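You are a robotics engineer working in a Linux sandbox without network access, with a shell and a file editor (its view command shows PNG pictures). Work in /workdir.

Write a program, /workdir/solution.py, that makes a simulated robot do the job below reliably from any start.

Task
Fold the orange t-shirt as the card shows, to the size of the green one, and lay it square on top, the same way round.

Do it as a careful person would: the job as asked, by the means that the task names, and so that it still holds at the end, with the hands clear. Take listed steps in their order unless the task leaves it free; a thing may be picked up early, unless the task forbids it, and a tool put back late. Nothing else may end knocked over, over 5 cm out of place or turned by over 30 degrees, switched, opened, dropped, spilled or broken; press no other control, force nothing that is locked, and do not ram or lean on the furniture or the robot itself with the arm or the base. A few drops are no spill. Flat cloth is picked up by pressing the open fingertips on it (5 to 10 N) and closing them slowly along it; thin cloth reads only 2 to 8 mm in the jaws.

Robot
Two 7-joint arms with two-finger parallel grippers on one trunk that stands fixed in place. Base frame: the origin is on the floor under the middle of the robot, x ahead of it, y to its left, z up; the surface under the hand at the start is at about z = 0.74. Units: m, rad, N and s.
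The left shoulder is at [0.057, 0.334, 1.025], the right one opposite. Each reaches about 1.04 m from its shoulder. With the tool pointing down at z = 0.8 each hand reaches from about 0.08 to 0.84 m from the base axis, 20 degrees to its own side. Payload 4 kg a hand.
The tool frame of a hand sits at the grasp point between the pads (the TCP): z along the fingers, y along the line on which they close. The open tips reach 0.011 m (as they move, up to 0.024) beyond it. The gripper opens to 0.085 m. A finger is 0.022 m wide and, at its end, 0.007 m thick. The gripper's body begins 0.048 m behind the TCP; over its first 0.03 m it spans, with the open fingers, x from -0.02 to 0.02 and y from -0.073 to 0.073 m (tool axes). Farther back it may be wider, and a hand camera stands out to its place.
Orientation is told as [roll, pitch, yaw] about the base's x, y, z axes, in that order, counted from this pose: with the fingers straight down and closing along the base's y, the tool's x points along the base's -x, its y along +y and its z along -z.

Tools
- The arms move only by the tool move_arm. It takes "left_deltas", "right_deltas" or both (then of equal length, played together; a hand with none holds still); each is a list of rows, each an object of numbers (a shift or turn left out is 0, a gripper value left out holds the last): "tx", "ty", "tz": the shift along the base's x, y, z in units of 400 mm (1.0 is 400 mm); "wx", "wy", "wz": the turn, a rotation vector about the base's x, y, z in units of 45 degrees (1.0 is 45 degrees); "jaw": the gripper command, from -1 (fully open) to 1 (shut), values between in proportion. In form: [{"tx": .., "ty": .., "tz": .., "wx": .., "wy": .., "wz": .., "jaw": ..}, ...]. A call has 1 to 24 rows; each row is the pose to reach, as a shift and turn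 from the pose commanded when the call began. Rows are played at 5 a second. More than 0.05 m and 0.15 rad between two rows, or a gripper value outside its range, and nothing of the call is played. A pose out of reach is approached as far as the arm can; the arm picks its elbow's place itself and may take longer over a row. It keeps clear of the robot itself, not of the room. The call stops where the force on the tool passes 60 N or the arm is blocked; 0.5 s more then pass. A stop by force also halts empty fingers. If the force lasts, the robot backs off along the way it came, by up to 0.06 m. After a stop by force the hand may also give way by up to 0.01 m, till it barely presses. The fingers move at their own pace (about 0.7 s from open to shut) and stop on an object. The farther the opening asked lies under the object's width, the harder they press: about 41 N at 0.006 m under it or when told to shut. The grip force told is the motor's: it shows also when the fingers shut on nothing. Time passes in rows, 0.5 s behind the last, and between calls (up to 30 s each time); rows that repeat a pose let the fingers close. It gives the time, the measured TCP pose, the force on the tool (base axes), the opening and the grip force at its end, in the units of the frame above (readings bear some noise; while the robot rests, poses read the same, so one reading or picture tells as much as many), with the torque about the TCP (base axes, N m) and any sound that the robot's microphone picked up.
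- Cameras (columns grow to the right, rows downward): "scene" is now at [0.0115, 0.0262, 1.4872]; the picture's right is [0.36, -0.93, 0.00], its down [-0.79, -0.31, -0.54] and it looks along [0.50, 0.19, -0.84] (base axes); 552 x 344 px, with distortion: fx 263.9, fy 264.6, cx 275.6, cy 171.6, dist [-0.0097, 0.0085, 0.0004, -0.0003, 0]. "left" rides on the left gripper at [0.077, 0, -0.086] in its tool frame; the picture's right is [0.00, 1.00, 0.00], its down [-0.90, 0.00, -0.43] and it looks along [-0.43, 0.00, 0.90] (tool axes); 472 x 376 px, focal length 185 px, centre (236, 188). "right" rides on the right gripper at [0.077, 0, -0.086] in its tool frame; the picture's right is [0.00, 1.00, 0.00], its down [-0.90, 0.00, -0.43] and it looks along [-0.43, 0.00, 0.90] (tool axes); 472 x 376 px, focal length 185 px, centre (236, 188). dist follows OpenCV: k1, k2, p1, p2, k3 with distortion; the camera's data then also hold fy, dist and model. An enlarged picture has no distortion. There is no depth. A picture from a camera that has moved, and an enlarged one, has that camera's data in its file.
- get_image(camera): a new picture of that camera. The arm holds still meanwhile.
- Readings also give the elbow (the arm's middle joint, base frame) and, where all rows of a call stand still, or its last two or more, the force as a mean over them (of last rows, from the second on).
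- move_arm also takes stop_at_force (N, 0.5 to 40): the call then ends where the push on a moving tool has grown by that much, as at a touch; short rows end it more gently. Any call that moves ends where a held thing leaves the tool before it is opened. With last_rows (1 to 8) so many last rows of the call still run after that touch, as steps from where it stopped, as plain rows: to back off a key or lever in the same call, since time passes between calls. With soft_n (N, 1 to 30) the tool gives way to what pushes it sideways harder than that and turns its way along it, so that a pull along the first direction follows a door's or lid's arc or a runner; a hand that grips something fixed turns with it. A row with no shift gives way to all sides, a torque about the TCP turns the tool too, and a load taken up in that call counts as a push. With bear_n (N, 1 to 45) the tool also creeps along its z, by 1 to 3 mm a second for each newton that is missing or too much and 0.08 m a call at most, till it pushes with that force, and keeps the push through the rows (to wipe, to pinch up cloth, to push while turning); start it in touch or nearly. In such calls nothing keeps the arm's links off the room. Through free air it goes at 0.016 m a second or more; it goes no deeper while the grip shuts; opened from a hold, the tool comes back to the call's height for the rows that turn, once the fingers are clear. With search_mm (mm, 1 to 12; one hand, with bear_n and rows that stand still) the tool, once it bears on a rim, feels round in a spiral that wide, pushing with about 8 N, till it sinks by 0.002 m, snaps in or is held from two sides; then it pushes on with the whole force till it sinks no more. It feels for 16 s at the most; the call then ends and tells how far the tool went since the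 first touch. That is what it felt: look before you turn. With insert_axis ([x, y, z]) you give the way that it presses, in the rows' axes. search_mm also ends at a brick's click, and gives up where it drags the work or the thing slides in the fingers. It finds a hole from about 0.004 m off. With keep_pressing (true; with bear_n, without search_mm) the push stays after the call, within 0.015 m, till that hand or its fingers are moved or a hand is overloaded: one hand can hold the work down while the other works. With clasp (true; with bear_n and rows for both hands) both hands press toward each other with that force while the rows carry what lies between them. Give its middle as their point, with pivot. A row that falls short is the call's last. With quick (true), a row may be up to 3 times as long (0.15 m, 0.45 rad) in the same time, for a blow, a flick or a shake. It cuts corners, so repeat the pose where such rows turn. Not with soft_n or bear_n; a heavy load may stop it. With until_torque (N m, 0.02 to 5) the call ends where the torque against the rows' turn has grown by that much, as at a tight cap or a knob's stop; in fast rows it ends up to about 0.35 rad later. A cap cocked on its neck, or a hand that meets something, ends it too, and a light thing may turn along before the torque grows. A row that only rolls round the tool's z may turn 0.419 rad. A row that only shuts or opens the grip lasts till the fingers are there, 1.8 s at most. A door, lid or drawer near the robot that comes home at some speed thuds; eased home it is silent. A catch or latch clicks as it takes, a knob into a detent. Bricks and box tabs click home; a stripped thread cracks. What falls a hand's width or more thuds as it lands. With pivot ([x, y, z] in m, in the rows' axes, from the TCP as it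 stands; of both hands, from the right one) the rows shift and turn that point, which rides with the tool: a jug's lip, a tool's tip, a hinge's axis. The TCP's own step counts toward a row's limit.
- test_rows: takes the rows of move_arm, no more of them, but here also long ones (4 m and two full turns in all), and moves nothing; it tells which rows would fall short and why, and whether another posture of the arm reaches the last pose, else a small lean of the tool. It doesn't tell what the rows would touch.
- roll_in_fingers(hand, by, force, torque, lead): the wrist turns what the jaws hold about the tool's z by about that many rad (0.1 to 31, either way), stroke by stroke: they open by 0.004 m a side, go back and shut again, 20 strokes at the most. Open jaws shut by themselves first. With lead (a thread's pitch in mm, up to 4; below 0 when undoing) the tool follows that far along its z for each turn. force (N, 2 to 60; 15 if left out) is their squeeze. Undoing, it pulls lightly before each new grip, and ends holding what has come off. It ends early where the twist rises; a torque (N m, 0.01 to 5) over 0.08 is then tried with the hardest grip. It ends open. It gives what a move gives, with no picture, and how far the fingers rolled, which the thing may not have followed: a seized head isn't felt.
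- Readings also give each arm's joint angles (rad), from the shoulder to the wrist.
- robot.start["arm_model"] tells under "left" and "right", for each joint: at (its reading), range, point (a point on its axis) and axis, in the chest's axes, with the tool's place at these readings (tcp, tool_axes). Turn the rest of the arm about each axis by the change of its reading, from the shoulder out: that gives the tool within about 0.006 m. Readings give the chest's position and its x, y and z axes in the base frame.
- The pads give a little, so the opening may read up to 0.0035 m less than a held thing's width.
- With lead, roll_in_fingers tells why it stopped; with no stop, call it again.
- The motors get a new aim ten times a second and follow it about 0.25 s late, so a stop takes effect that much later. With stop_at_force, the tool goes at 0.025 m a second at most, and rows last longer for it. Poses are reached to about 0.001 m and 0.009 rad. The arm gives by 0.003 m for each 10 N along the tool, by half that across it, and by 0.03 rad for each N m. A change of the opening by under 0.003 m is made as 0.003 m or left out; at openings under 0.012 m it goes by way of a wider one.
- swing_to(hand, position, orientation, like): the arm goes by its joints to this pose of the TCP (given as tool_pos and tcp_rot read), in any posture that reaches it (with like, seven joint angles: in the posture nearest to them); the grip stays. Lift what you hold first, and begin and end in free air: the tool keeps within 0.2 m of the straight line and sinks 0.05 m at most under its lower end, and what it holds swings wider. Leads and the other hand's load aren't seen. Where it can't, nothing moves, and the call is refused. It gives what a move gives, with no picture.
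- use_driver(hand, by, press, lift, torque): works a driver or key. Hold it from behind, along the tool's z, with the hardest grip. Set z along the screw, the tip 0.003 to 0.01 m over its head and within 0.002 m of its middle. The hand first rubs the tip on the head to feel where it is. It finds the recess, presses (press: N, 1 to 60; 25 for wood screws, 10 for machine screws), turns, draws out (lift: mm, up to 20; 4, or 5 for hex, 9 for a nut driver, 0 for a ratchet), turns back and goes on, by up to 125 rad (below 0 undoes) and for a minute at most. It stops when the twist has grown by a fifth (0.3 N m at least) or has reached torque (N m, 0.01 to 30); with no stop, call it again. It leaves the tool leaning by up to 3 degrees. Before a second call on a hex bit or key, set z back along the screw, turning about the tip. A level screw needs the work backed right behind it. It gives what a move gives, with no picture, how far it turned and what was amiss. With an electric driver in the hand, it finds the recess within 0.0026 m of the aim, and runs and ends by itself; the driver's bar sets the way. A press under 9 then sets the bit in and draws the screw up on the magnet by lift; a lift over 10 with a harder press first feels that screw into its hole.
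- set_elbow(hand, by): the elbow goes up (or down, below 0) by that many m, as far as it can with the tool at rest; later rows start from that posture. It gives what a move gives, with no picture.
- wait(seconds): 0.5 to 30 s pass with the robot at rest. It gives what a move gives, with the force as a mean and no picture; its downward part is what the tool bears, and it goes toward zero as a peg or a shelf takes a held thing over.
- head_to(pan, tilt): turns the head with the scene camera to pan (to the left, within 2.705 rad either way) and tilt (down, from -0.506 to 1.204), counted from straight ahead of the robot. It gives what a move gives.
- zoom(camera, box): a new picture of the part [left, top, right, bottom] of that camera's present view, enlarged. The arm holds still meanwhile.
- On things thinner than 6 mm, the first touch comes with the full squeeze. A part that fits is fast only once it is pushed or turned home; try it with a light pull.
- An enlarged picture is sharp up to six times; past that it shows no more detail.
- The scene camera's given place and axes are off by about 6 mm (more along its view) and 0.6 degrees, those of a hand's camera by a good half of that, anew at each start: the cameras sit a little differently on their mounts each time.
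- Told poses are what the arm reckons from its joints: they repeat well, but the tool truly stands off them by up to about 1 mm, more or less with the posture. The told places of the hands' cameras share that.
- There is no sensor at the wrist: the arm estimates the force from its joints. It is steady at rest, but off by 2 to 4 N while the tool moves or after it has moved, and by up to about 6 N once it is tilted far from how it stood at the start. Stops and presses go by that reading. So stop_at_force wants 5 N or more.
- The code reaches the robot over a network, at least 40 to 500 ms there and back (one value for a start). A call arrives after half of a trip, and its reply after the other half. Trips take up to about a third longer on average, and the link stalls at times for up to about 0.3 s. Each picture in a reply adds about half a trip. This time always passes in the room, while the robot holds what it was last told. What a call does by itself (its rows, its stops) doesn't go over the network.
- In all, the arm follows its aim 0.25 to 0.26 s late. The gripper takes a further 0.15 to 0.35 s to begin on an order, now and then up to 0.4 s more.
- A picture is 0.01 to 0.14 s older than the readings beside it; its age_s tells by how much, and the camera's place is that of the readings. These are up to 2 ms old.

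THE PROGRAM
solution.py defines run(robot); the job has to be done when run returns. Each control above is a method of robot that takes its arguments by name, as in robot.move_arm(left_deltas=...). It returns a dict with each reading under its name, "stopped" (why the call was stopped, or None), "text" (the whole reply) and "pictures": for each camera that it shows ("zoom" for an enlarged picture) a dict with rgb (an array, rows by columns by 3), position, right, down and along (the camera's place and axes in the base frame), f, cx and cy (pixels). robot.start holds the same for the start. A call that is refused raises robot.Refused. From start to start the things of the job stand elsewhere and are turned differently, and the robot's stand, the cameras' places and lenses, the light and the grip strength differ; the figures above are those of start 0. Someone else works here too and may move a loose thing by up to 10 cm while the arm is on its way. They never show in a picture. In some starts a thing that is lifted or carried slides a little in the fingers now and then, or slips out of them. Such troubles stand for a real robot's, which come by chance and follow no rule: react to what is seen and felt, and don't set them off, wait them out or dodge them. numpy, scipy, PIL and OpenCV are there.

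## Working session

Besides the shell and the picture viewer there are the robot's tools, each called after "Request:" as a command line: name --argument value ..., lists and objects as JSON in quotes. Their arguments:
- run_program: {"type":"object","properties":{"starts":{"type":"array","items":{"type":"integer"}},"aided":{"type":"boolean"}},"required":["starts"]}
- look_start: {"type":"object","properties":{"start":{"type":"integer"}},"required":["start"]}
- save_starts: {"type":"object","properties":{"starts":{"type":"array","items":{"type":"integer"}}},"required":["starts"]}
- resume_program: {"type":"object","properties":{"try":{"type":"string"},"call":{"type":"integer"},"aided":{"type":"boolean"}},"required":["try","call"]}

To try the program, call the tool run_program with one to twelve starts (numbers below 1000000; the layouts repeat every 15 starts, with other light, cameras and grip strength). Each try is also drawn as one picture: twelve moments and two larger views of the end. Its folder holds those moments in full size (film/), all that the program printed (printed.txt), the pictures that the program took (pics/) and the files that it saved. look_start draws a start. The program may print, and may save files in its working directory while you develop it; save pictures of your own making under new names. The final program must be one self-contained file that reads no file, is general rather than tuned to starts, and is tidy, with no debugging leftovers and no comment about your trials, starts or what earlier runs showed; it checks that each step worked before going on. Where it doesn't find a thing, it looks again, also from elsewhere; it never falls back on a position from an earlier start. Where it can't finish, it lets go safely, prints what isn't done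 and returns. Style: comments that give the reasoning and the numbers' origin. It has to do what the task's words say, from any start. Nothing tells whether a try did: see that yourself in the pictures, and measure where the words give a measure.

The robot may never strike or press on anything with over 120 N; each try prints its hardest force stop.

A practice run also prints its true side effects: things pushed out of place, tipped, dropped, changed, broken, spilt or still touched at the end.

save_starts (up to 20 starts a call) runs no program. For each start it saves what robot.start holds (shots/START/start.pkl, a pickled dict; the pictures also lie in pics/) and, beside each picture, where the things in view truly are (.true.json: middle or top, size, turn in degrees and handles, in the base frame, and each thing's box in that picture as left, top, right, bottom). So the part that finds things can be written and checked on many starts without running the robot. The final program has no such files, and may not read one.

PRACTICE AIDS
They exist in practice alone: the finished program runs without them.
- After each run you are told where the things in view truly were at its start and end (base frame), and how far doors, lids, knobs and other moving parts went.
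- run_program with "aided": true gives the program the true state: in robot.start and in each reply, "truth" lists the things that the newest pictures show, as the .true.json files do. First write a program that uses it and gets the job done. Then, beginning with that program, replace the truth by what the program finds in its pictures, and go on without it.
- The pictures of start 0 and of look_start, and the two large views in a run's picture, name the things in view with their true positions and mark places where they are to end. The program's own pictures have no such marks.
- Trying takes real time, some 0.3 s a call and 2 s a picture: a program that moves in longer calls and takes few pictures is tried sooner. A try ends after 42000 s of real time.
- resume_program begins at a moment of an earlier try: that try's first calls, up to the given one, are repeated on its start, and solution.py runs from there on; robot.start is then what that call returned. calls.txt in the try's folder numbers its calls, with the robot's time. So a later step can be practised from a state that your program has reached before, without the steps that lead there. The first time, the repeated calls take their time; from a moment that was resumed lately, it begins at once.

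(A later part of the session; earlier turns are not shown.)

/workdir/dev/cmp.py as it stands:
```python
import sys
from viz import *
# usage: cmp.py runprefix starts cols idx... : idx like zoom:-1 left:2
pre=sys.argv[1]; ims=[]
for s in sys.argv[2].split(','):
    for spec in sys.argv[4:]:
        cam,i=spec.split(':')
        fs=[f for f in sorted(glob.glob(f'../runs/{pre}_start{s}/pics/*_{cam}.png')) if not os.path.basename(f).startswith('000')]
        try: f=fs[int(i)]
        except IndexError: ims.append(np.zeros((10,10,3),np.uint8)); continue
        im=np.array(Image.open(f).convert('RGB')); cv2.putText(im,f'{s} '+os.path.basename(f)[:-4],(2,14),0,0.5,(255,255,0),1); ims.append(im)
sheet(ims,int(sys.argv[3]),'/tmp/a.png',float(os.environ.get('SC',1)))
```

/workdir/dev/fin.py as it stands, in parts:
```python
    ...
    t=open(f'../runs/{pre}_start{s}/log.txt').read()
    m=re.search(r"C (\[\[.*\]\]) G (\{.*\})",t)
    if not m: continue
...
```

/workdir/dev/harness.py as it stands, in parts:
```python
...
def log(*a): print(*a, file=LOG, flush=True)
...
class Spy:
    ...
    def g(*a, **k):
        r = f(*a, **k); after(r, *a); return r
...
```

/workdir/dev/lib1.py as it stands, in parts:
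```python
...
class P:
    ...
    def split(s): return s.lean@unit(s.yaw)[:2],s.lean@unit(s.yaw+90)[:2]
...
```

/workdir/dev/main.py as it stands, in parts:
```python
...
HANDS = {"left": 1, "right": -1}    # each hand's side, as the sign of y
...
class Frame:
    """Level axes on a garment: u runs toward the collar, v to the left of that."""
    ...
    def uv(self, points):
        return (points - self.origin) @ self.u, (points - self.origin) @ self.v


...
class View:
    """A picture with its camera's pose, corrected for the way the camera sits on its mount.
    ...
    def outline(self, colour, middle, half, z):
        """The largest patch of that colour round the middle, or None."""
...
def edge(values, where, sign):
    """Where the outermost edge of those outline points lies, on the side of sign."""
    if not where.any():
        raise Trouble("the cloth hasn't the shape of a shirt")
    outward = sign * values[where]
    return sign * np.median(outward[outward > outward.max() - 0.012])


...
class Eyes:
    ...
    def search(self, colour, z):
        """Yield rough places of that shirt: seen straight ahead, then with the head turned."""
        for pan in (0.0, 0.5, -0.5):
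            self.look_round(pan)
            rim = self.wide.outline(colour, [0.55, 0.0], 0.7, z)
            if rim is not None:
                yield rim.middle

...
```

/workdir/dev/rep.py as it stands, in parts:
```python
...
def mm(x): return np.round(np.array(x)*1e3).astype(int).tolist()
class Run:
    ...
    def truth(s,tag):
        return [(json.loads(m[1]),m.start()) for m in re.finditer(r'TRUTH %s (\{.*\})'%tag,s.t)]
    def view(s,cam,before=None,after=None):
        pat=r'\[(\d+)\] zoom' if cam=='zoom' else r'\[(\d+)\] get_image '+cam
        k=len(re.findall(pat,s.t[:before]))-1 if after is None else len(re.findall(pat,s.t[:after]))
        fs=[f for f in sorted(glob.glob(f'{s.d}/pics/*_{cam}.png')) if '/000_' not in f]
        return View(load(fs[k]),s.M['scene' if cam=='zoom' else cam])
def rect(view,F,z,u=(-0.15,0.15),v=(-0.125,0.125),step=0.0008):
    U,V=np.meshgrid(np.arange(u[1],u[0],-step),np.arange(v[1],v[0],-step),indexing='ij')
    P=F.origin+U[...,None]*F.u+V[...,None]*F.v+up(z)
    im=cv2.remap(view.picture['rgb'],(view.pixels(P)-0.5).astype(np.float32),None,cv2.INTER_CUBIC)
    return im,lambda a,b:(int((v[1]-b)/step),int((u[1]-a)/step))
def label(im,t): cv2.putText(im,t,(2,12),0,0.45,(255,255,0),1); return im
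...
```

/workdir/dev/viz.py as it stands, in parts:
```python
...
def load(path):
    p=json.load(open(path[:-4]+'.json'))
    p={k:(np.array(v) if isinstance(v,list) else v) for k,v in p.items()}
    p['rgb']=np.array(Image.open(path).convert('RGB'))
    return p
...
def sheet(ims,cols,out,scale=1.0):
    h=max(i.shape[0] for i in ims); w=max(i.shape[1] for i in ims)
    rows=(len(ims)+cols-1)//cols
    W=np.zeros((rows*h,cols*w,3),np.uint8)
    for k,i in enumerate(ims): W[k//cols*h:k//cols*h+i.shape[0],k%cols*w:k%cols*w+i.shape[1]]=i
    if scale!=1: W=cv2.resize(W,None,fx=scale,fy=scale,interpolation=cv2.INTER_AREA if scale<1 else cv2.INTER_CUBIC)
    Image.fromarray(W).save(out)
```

View /tmp/b.png

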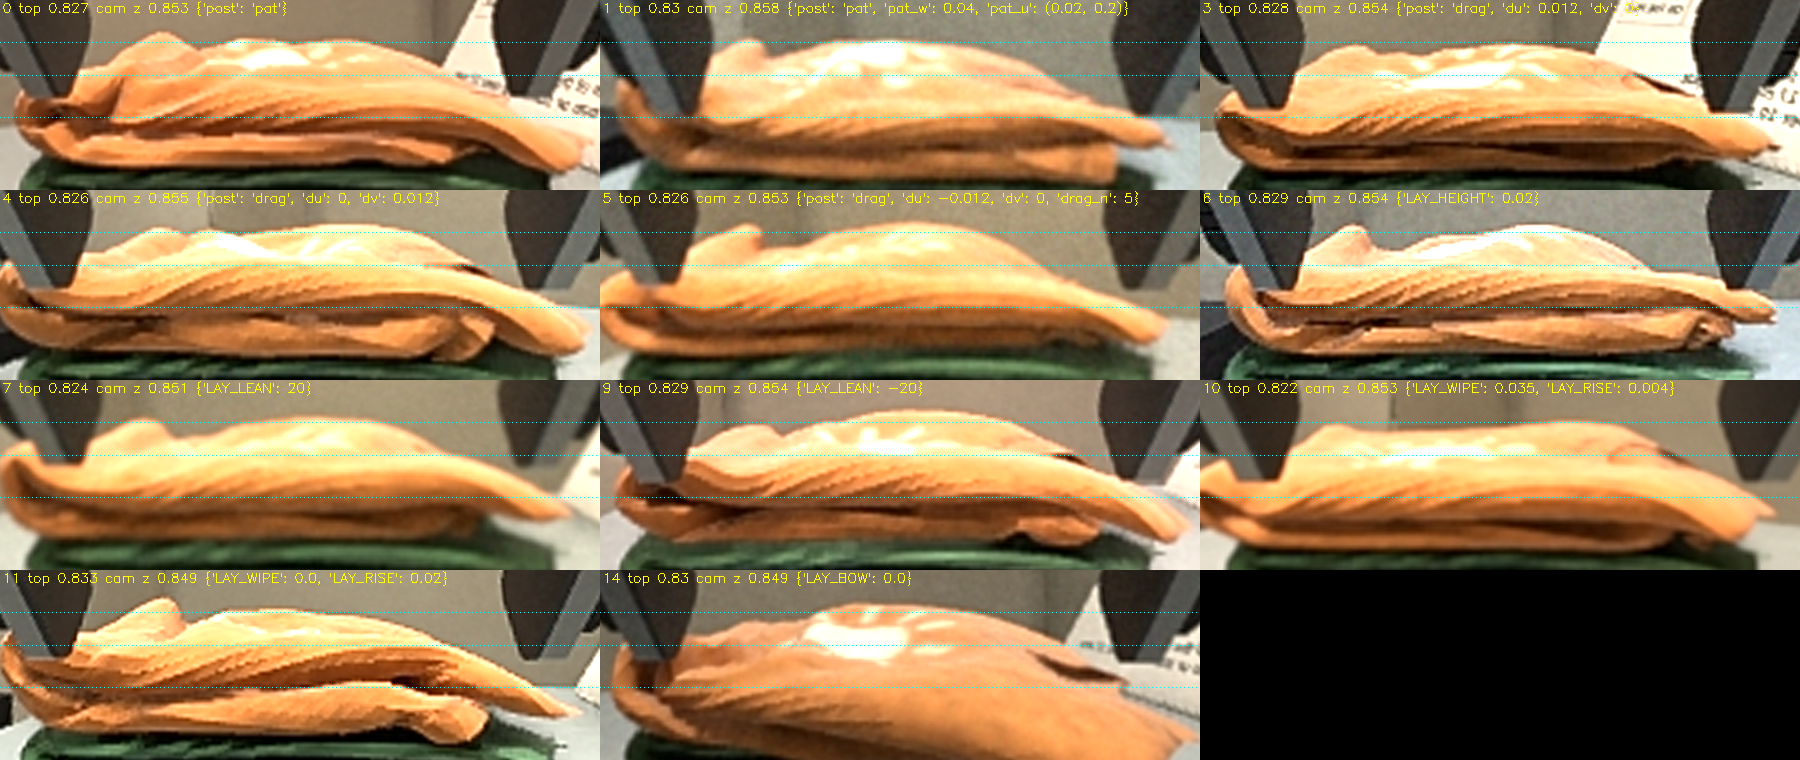

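View /tmp/a.png

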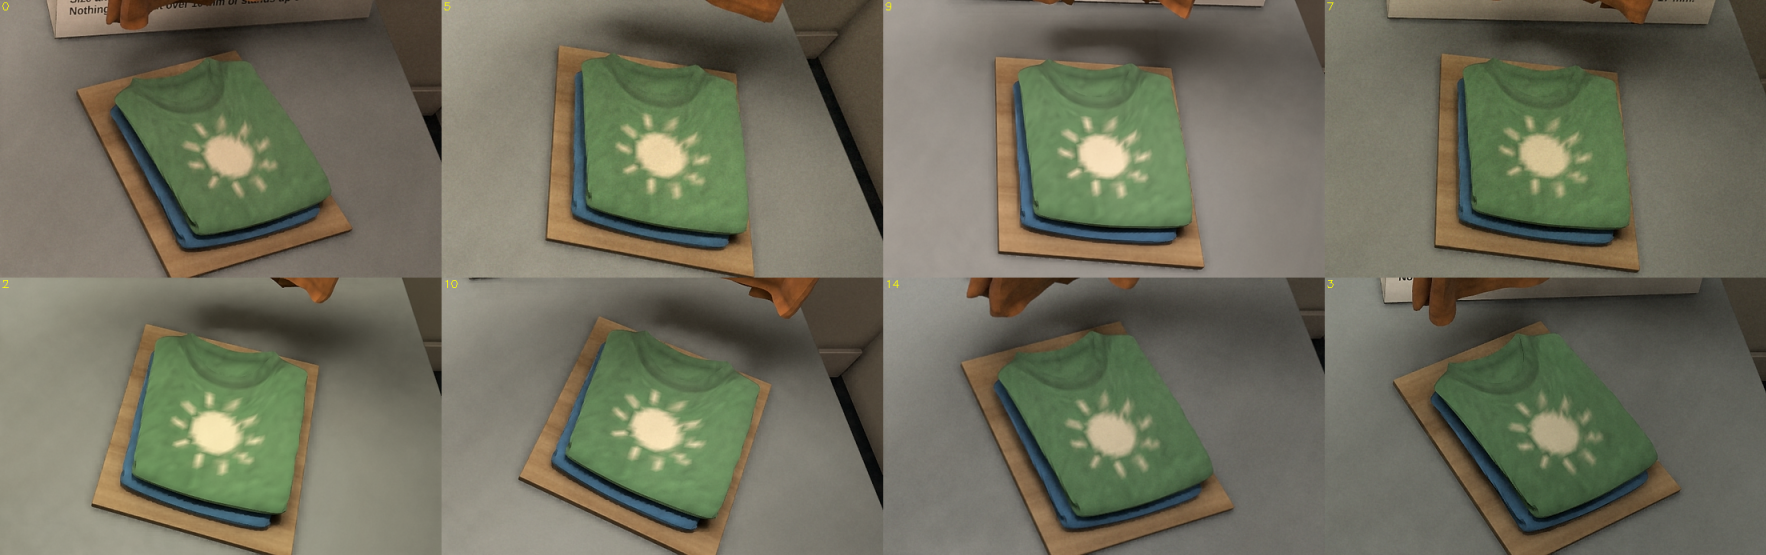

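```bash
cd /workdir/dev; for s in 0 4 5 6 7 8 9 11; do head -1 ../runs/007_start$s/log.txt; done; python cmp.py 007 0,5 4 left:-4 left:-3 zoom:-3 left:-2 zoom:-2 right:-3 left:-1 right:-2
```

```text
{}
{'flean': 30, 'fslide': 0.03, 'lean': 15}
{'flean': 40, 'fslide': 0.03, 'hw': 0.036}
{'fslide': 0.018, 'harc': 0.17}
{'flean': 30, 'fw': 0.05, 'fslide': 0.04, 'wipe': 0.045, 'wipez': 0.004}
{'back1': 30, 'hv': 0.075}
{'fv': 0.078, 'wipe': 0.045, 'wipez': 0.004, 'he': 0.003}
{'flean': 40, 'fw': 0.03, 'fslide': 0.03, 'hz': 0.03}
```

View /tmp/a.png

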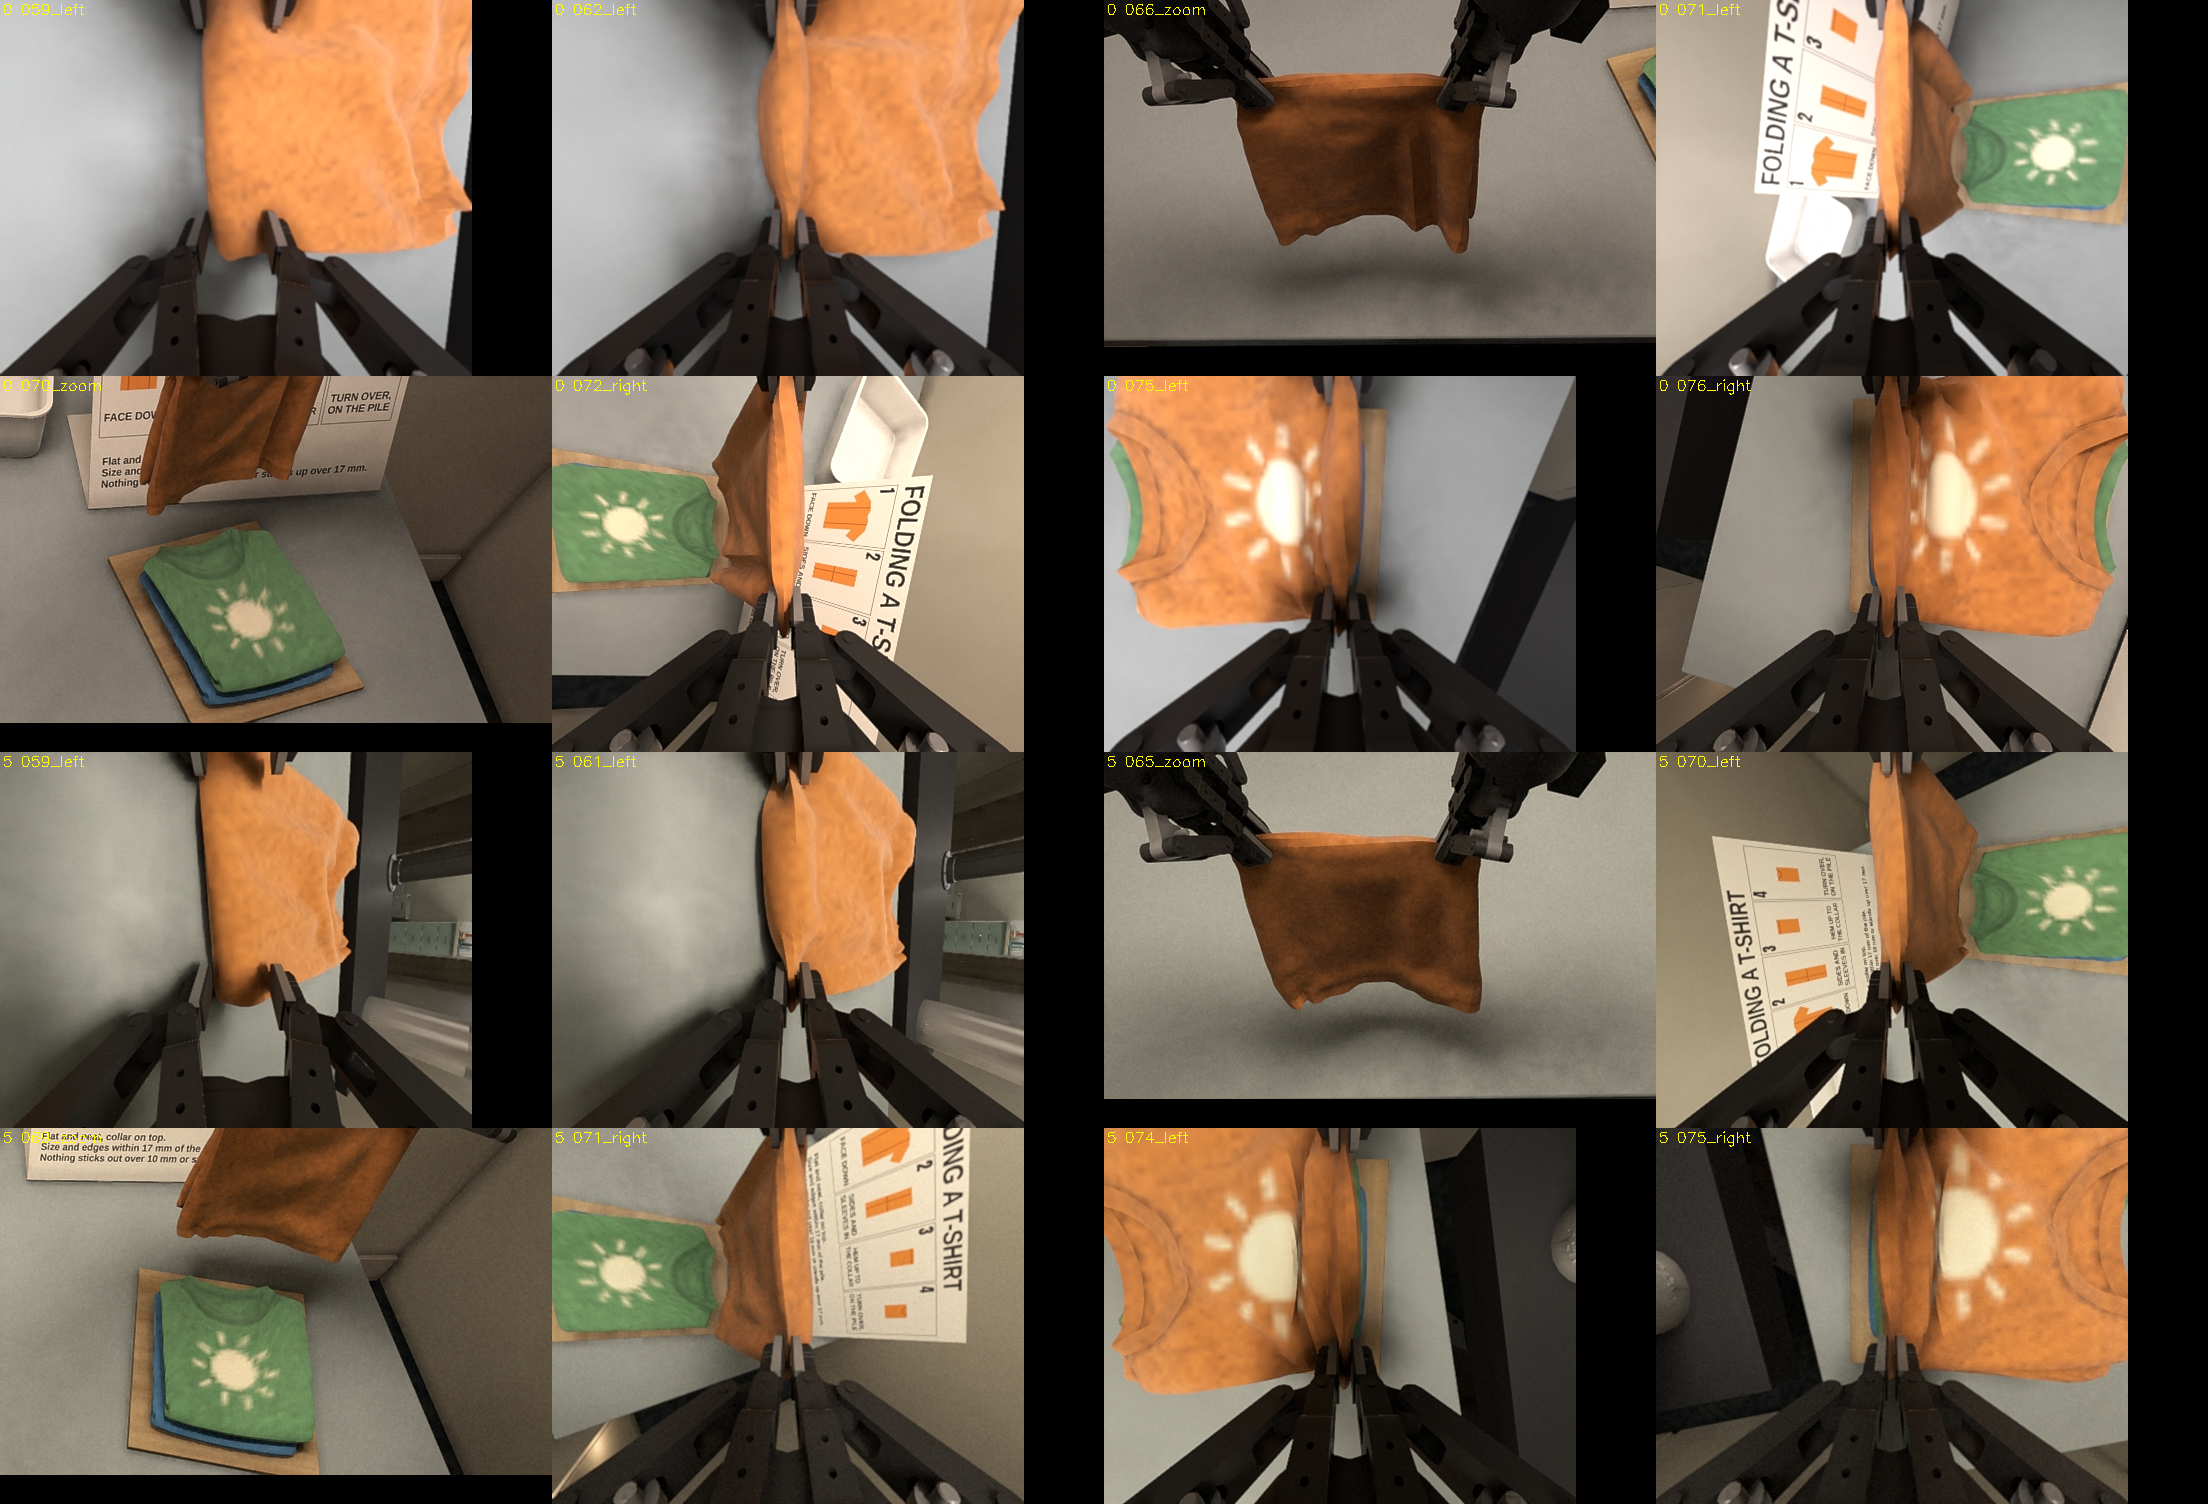

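```bash
cd /workdir/dev; cat > theld.py <<'E'
from rep import *
import ast
FIX=pickle.load(open('fix.pkl','rb')); ims=[]
for n in (0,4,5,6,7,8):
    d=f'../runs/007_start{n}'; t=open(d+'/log.txt').read(); g=ast.literal_eval(re.search(r" G (\{.*\})",t)[1]); F=Frame(g['centre'],g['yaw']+90)
    fs=lambda c:[f for f in sorted(glob.glob(f'{d}/pics/*_{c}.png'))]
    V={'left':View(load(fs('left')[-1]),FIX[n]['left']),'right':View(load(fs('right')[-2]),FIX[n]['right'])}; E=View(load(fs('right')[-1]),FIX[n]['right'])
    st=np.arange(-0.06,0.061,0.02); out={}
    for h,v in V.items():
        rim=v.outline('orange',F.origin,0.2,0.80); u,w=F.uv(rim.points); out[h]=[edge(w,(np.abs(u-a)<0.01)&rim.clear,HANDS[h]) for a in st]
        im,px=rect(v,F,0.80,u=(-.16,.14)); 
        for a,b in zip(st,out[h]): cv2.circle(im,px(a,b),3,(0,255,255),-1)
        ims.append(label(im,f'{n} {h}'))
    rim=E.outline('orange',F.origin,0.2,0.80); u,w=F.uv(rim.points); fin=np.array([[edge(w,(np.abs(u-a)<0.01),s) for a in st] for s in (1,-1)])
    im,px=rect(E,F,0.80,u=(-.16,.14)); ims.append(label(im,f'{n} end'))
    print(n,'held mid',mm((np.array(out['left'])+out['right'])/2),'w',mm(np.array(out['left'])-out['right']),'\n   end mid',mm(fin.mean(0)),'w',mm(fin[0]-fin[1]))
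sheet(ims,6,'/tmp/a.png')
E
python theld.py
```

```text
0 held mid [0, 0, -1, -1, -1, -1, 0] w [184, 189, 194, 197, 200, 203, 194] 
   end mid [1, 0, 0, 0, 1, 1, 0] w [191, 196, 198, 201, 204, 205, 192]Traceback (most recent call last):
  File "/workdir/dev/theld.py", line 10, in <module>
    rim=v.outline('orange',F.origin,0.2,0.80); u,w=F.uv(rim.points); out[h]=[edge(w,(np.abs(u-a)<0.01)&rim.clear,HANDS[h]) for a in st]
                                                                             ~~~~^^^^^^^^^^^^^^^^^^^^^^^^^^^^^^^^^^^^^^^^^
  File "/workdir/dev/main.py", line 266, in edge
    raise Trouble("the cloth hasn't the shape of a shirt")
main.Trouble: the cloth hasn't the shape of a shirt
```

View /tmp/a.png

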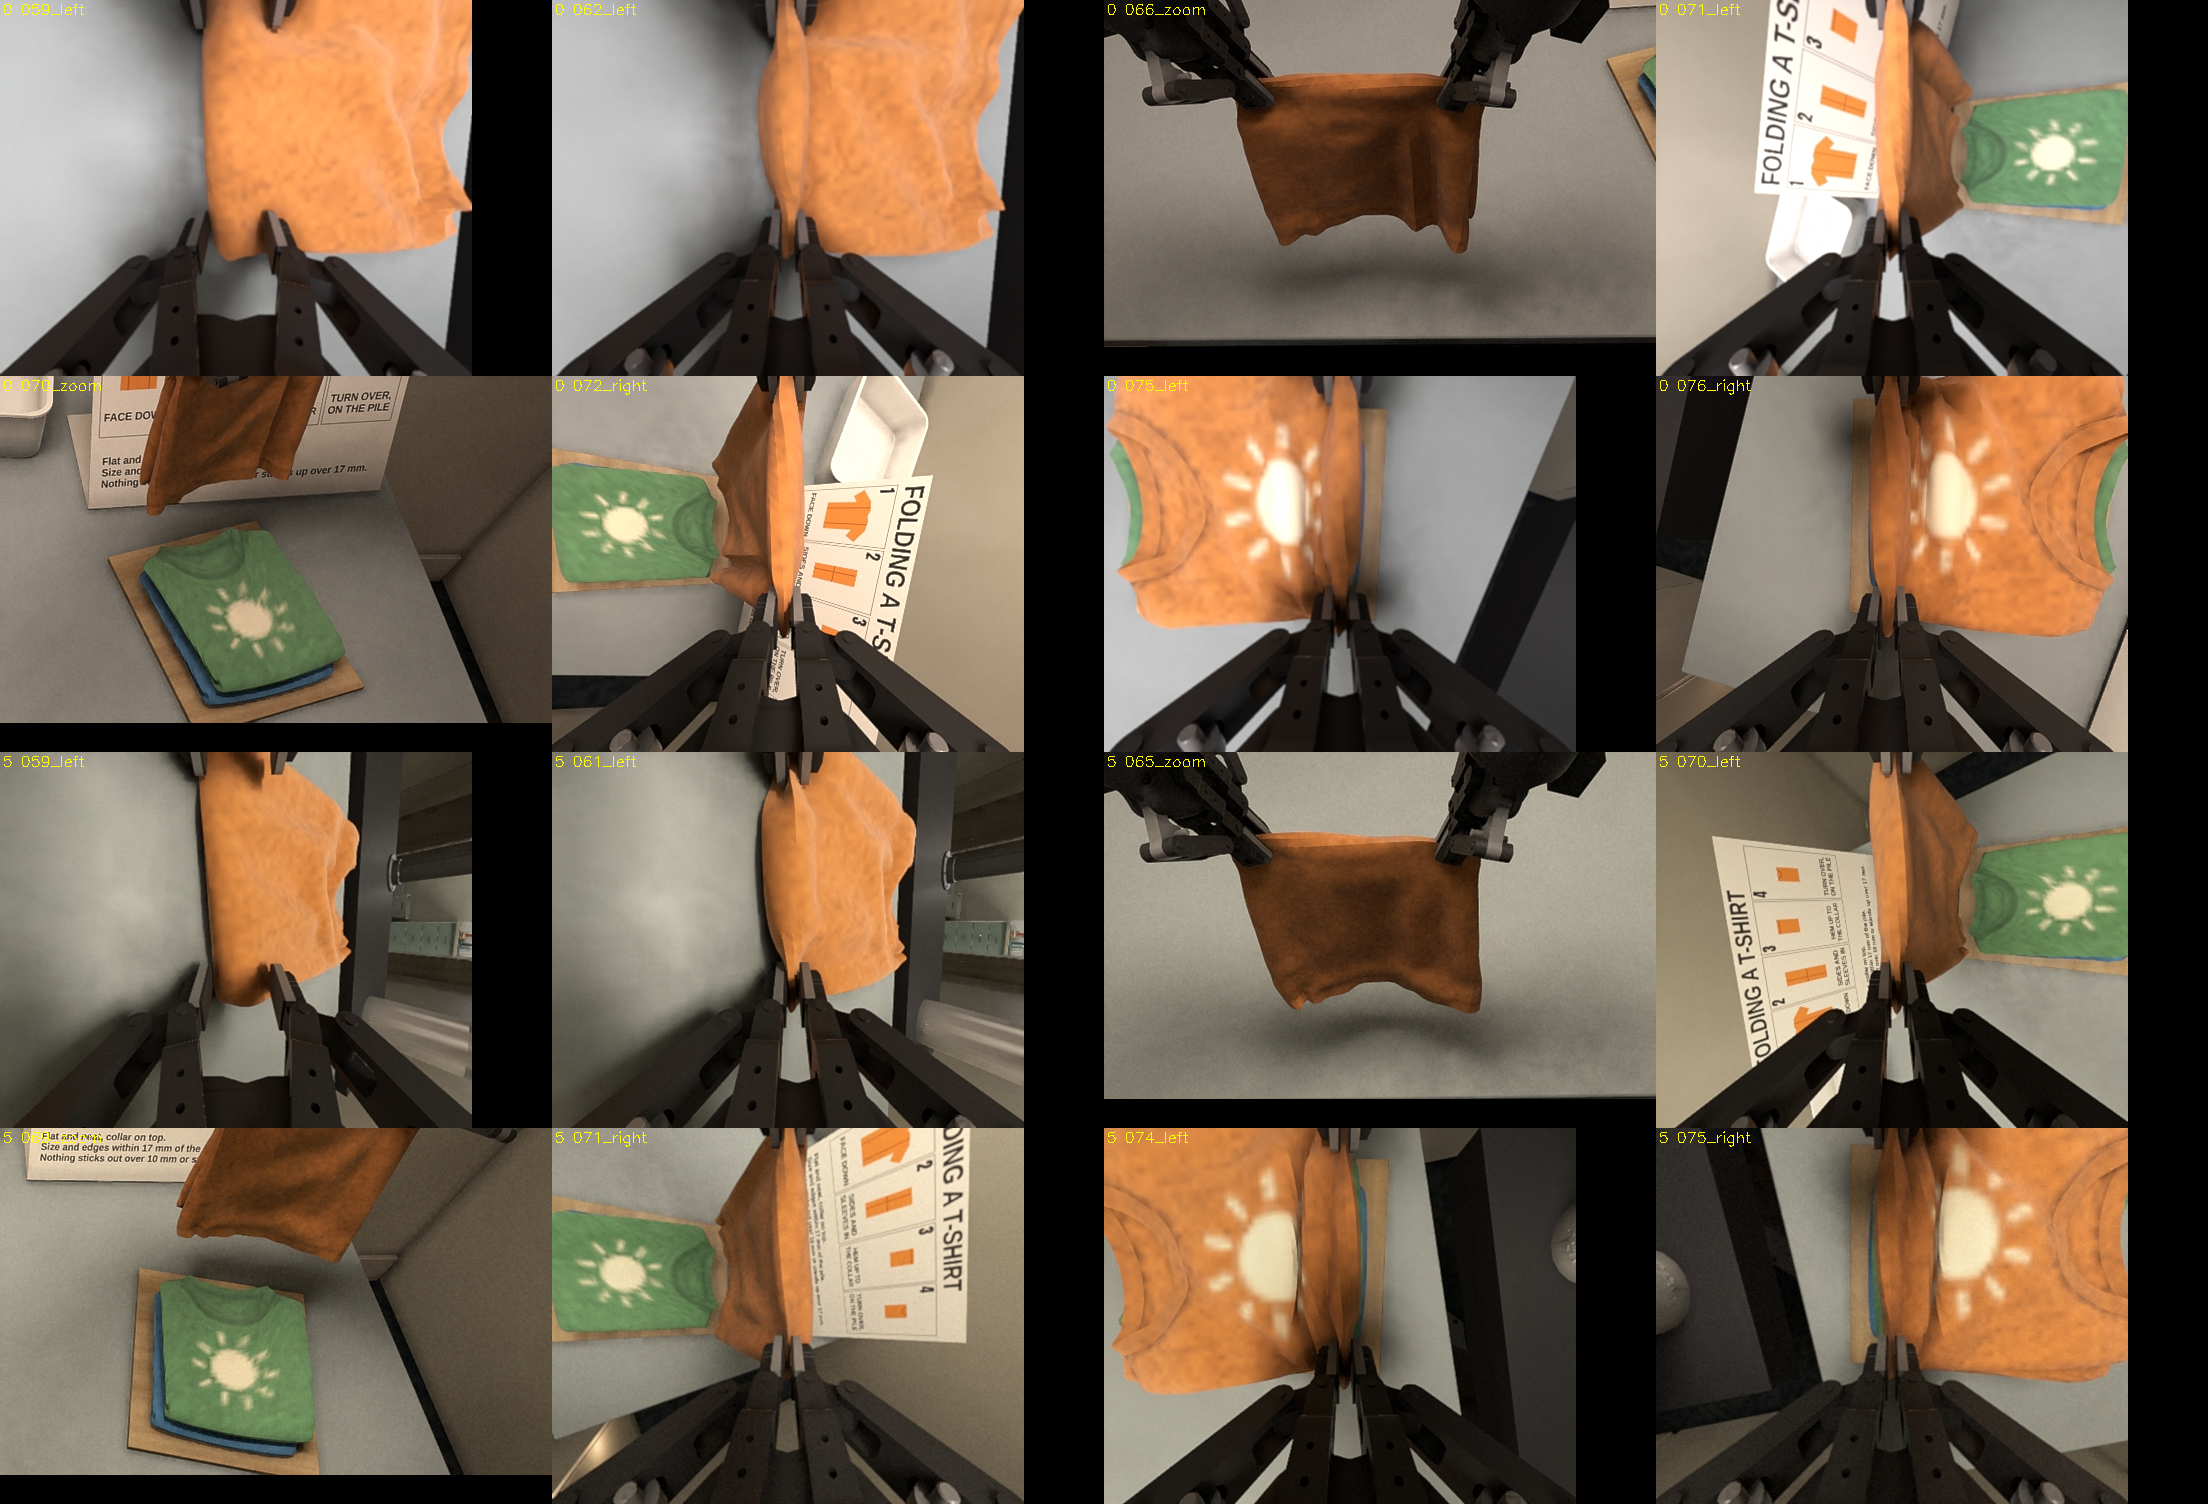

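```bash
cd /workdir/dev; sed -i 's/^import ast/import ast\n_e=edge\ndef edge(*a):\n    try: return _e(*a)\n    except Trouble: return 0.0/' theld.py; rm /tmp/a.png; python theld.py
```

```text
0 held mid [0, 0, -1, -1, -1, -1, 0] w [184, 189, 194, 197, 200, 203, 194] 
   end mid [1, 0, 0, 0, 1, 1, 0] w [191, 196, 198, 201, 204, 205, 192]
4 held mid [44, -15, 0, 0, 0, 1, 1] w [103, 30, 207, 213, 218, 221, 221] 
   end mid [-1, 0, 0, 1, 1, 1, 0] w [201, 209, 214, 218, 223, 223, 218]
5 held mid [0, 1, 3, 3, 3, 3, 3] w [180, 186, 193, 198, 203, 207, 207] 
   end mid [0, 2, 3, 4, 4, 2, 0] w [193, 199, 205, 210, 213, 216, 207]
6 held mid [2, -46, 5, 7, 8, 6, 8] w [186, 91, 193, 197, 203, 206, 204] 
   end mid [4, 6, 7, 8, 8, 7, 8] w [194, 198, 200, 204, 208, 212, 205]
7 held mid [-50, -4, -3, -4, -3, -2, -2] w [99, 196, 200, 202, 205, 208, 211] 
   end mid [-3, -3, -2, -3, -2, -2, -4] w [192, 194, 198, 204, 208, 213, 210]
8 held mid [94, 0, 0, 0, 1, 1, -1] w [-3, 190, 196, 199, 202, 208, 209] 
   end mid [0, 0, 2, 2, 2, 2, 4] w [200, 201, 204, 206, 210, 212, 214]
```

```bash
cd /workdir/dev; cat > slv.py <<'E'
from rep import *
pre=sys.argv[1]; ims=[]; S=sys.argv[2].split(',')
for which in (0,1):
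    row=[]
    for n in S:
        R=Run(pre,n); p=[m.start() for m in re.finditer('DONE carry_side',R.t)][which]
        T,pos=[x for x in R.truth('look') if x[1]>p][0]; v=R.view('zoom',pos); m=re.search(r'(frame|packet) \[(-?\d+), (-?\d+)\] (\S+) (.*)',R.t[pos:])
        F=Frame([int(m[2])/1e3,int(m[3])/1e3],float(m[4])); im,px=rect(v,F,0.752,u=(0.23,0.42),v=(-0.075,0.075),step=0.001)
        w=re.findall(r'mo 7 .*?w(\S+).*?w(\S+)',R.t[:p])[-1]; w=w[0 if F.u[1]>0 else 1]
        ims.append(label(np.uint8(np.clip(im*(130/im.mean()),0,255)),f"{n} {T['o']['top_z']} w{w}")); row.append((n,T['o']['top_z'],w))
    print(row)
sheet(ims,len(S),'/tmp/a.png')
E
python slv.py 009 0,4,5,6,7,9,11,1,2,3,10,14
```

```text
[('0', 0.766, '2.8'), ('4', 0.763, '2.3'), ('5', 0.763, '4.0'), ('6', 0.776, '2.4'), ('7', 0.762, '2.8'), ('9', 0.762, '3.1'), ('11', 0.761, '2.8'), ('1', 0.767, '2.0'), ('2', 0.762, '2.4'), ('3', 0.763, '2.4'), ('10', 0.76, '3.7'), ('14', 0.761, '2.5')]
[('0', 0.768, '3.2'), ('4', 0.767, '2.0'), ('5', 0.767, '4.3'), ('6', 0.787, '3.3'), ('7', 0.766, '4.0'), ('9', 0.774, '2.9'), ('11', 0.77, '2.4'), ('1', 0.772, '1.5'), ('2', 0.767, '2.4'), ('3', 0.776, '2.0'), ('10', 0.768, '2.8'), ('14', 0.782, '1.5')]
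```

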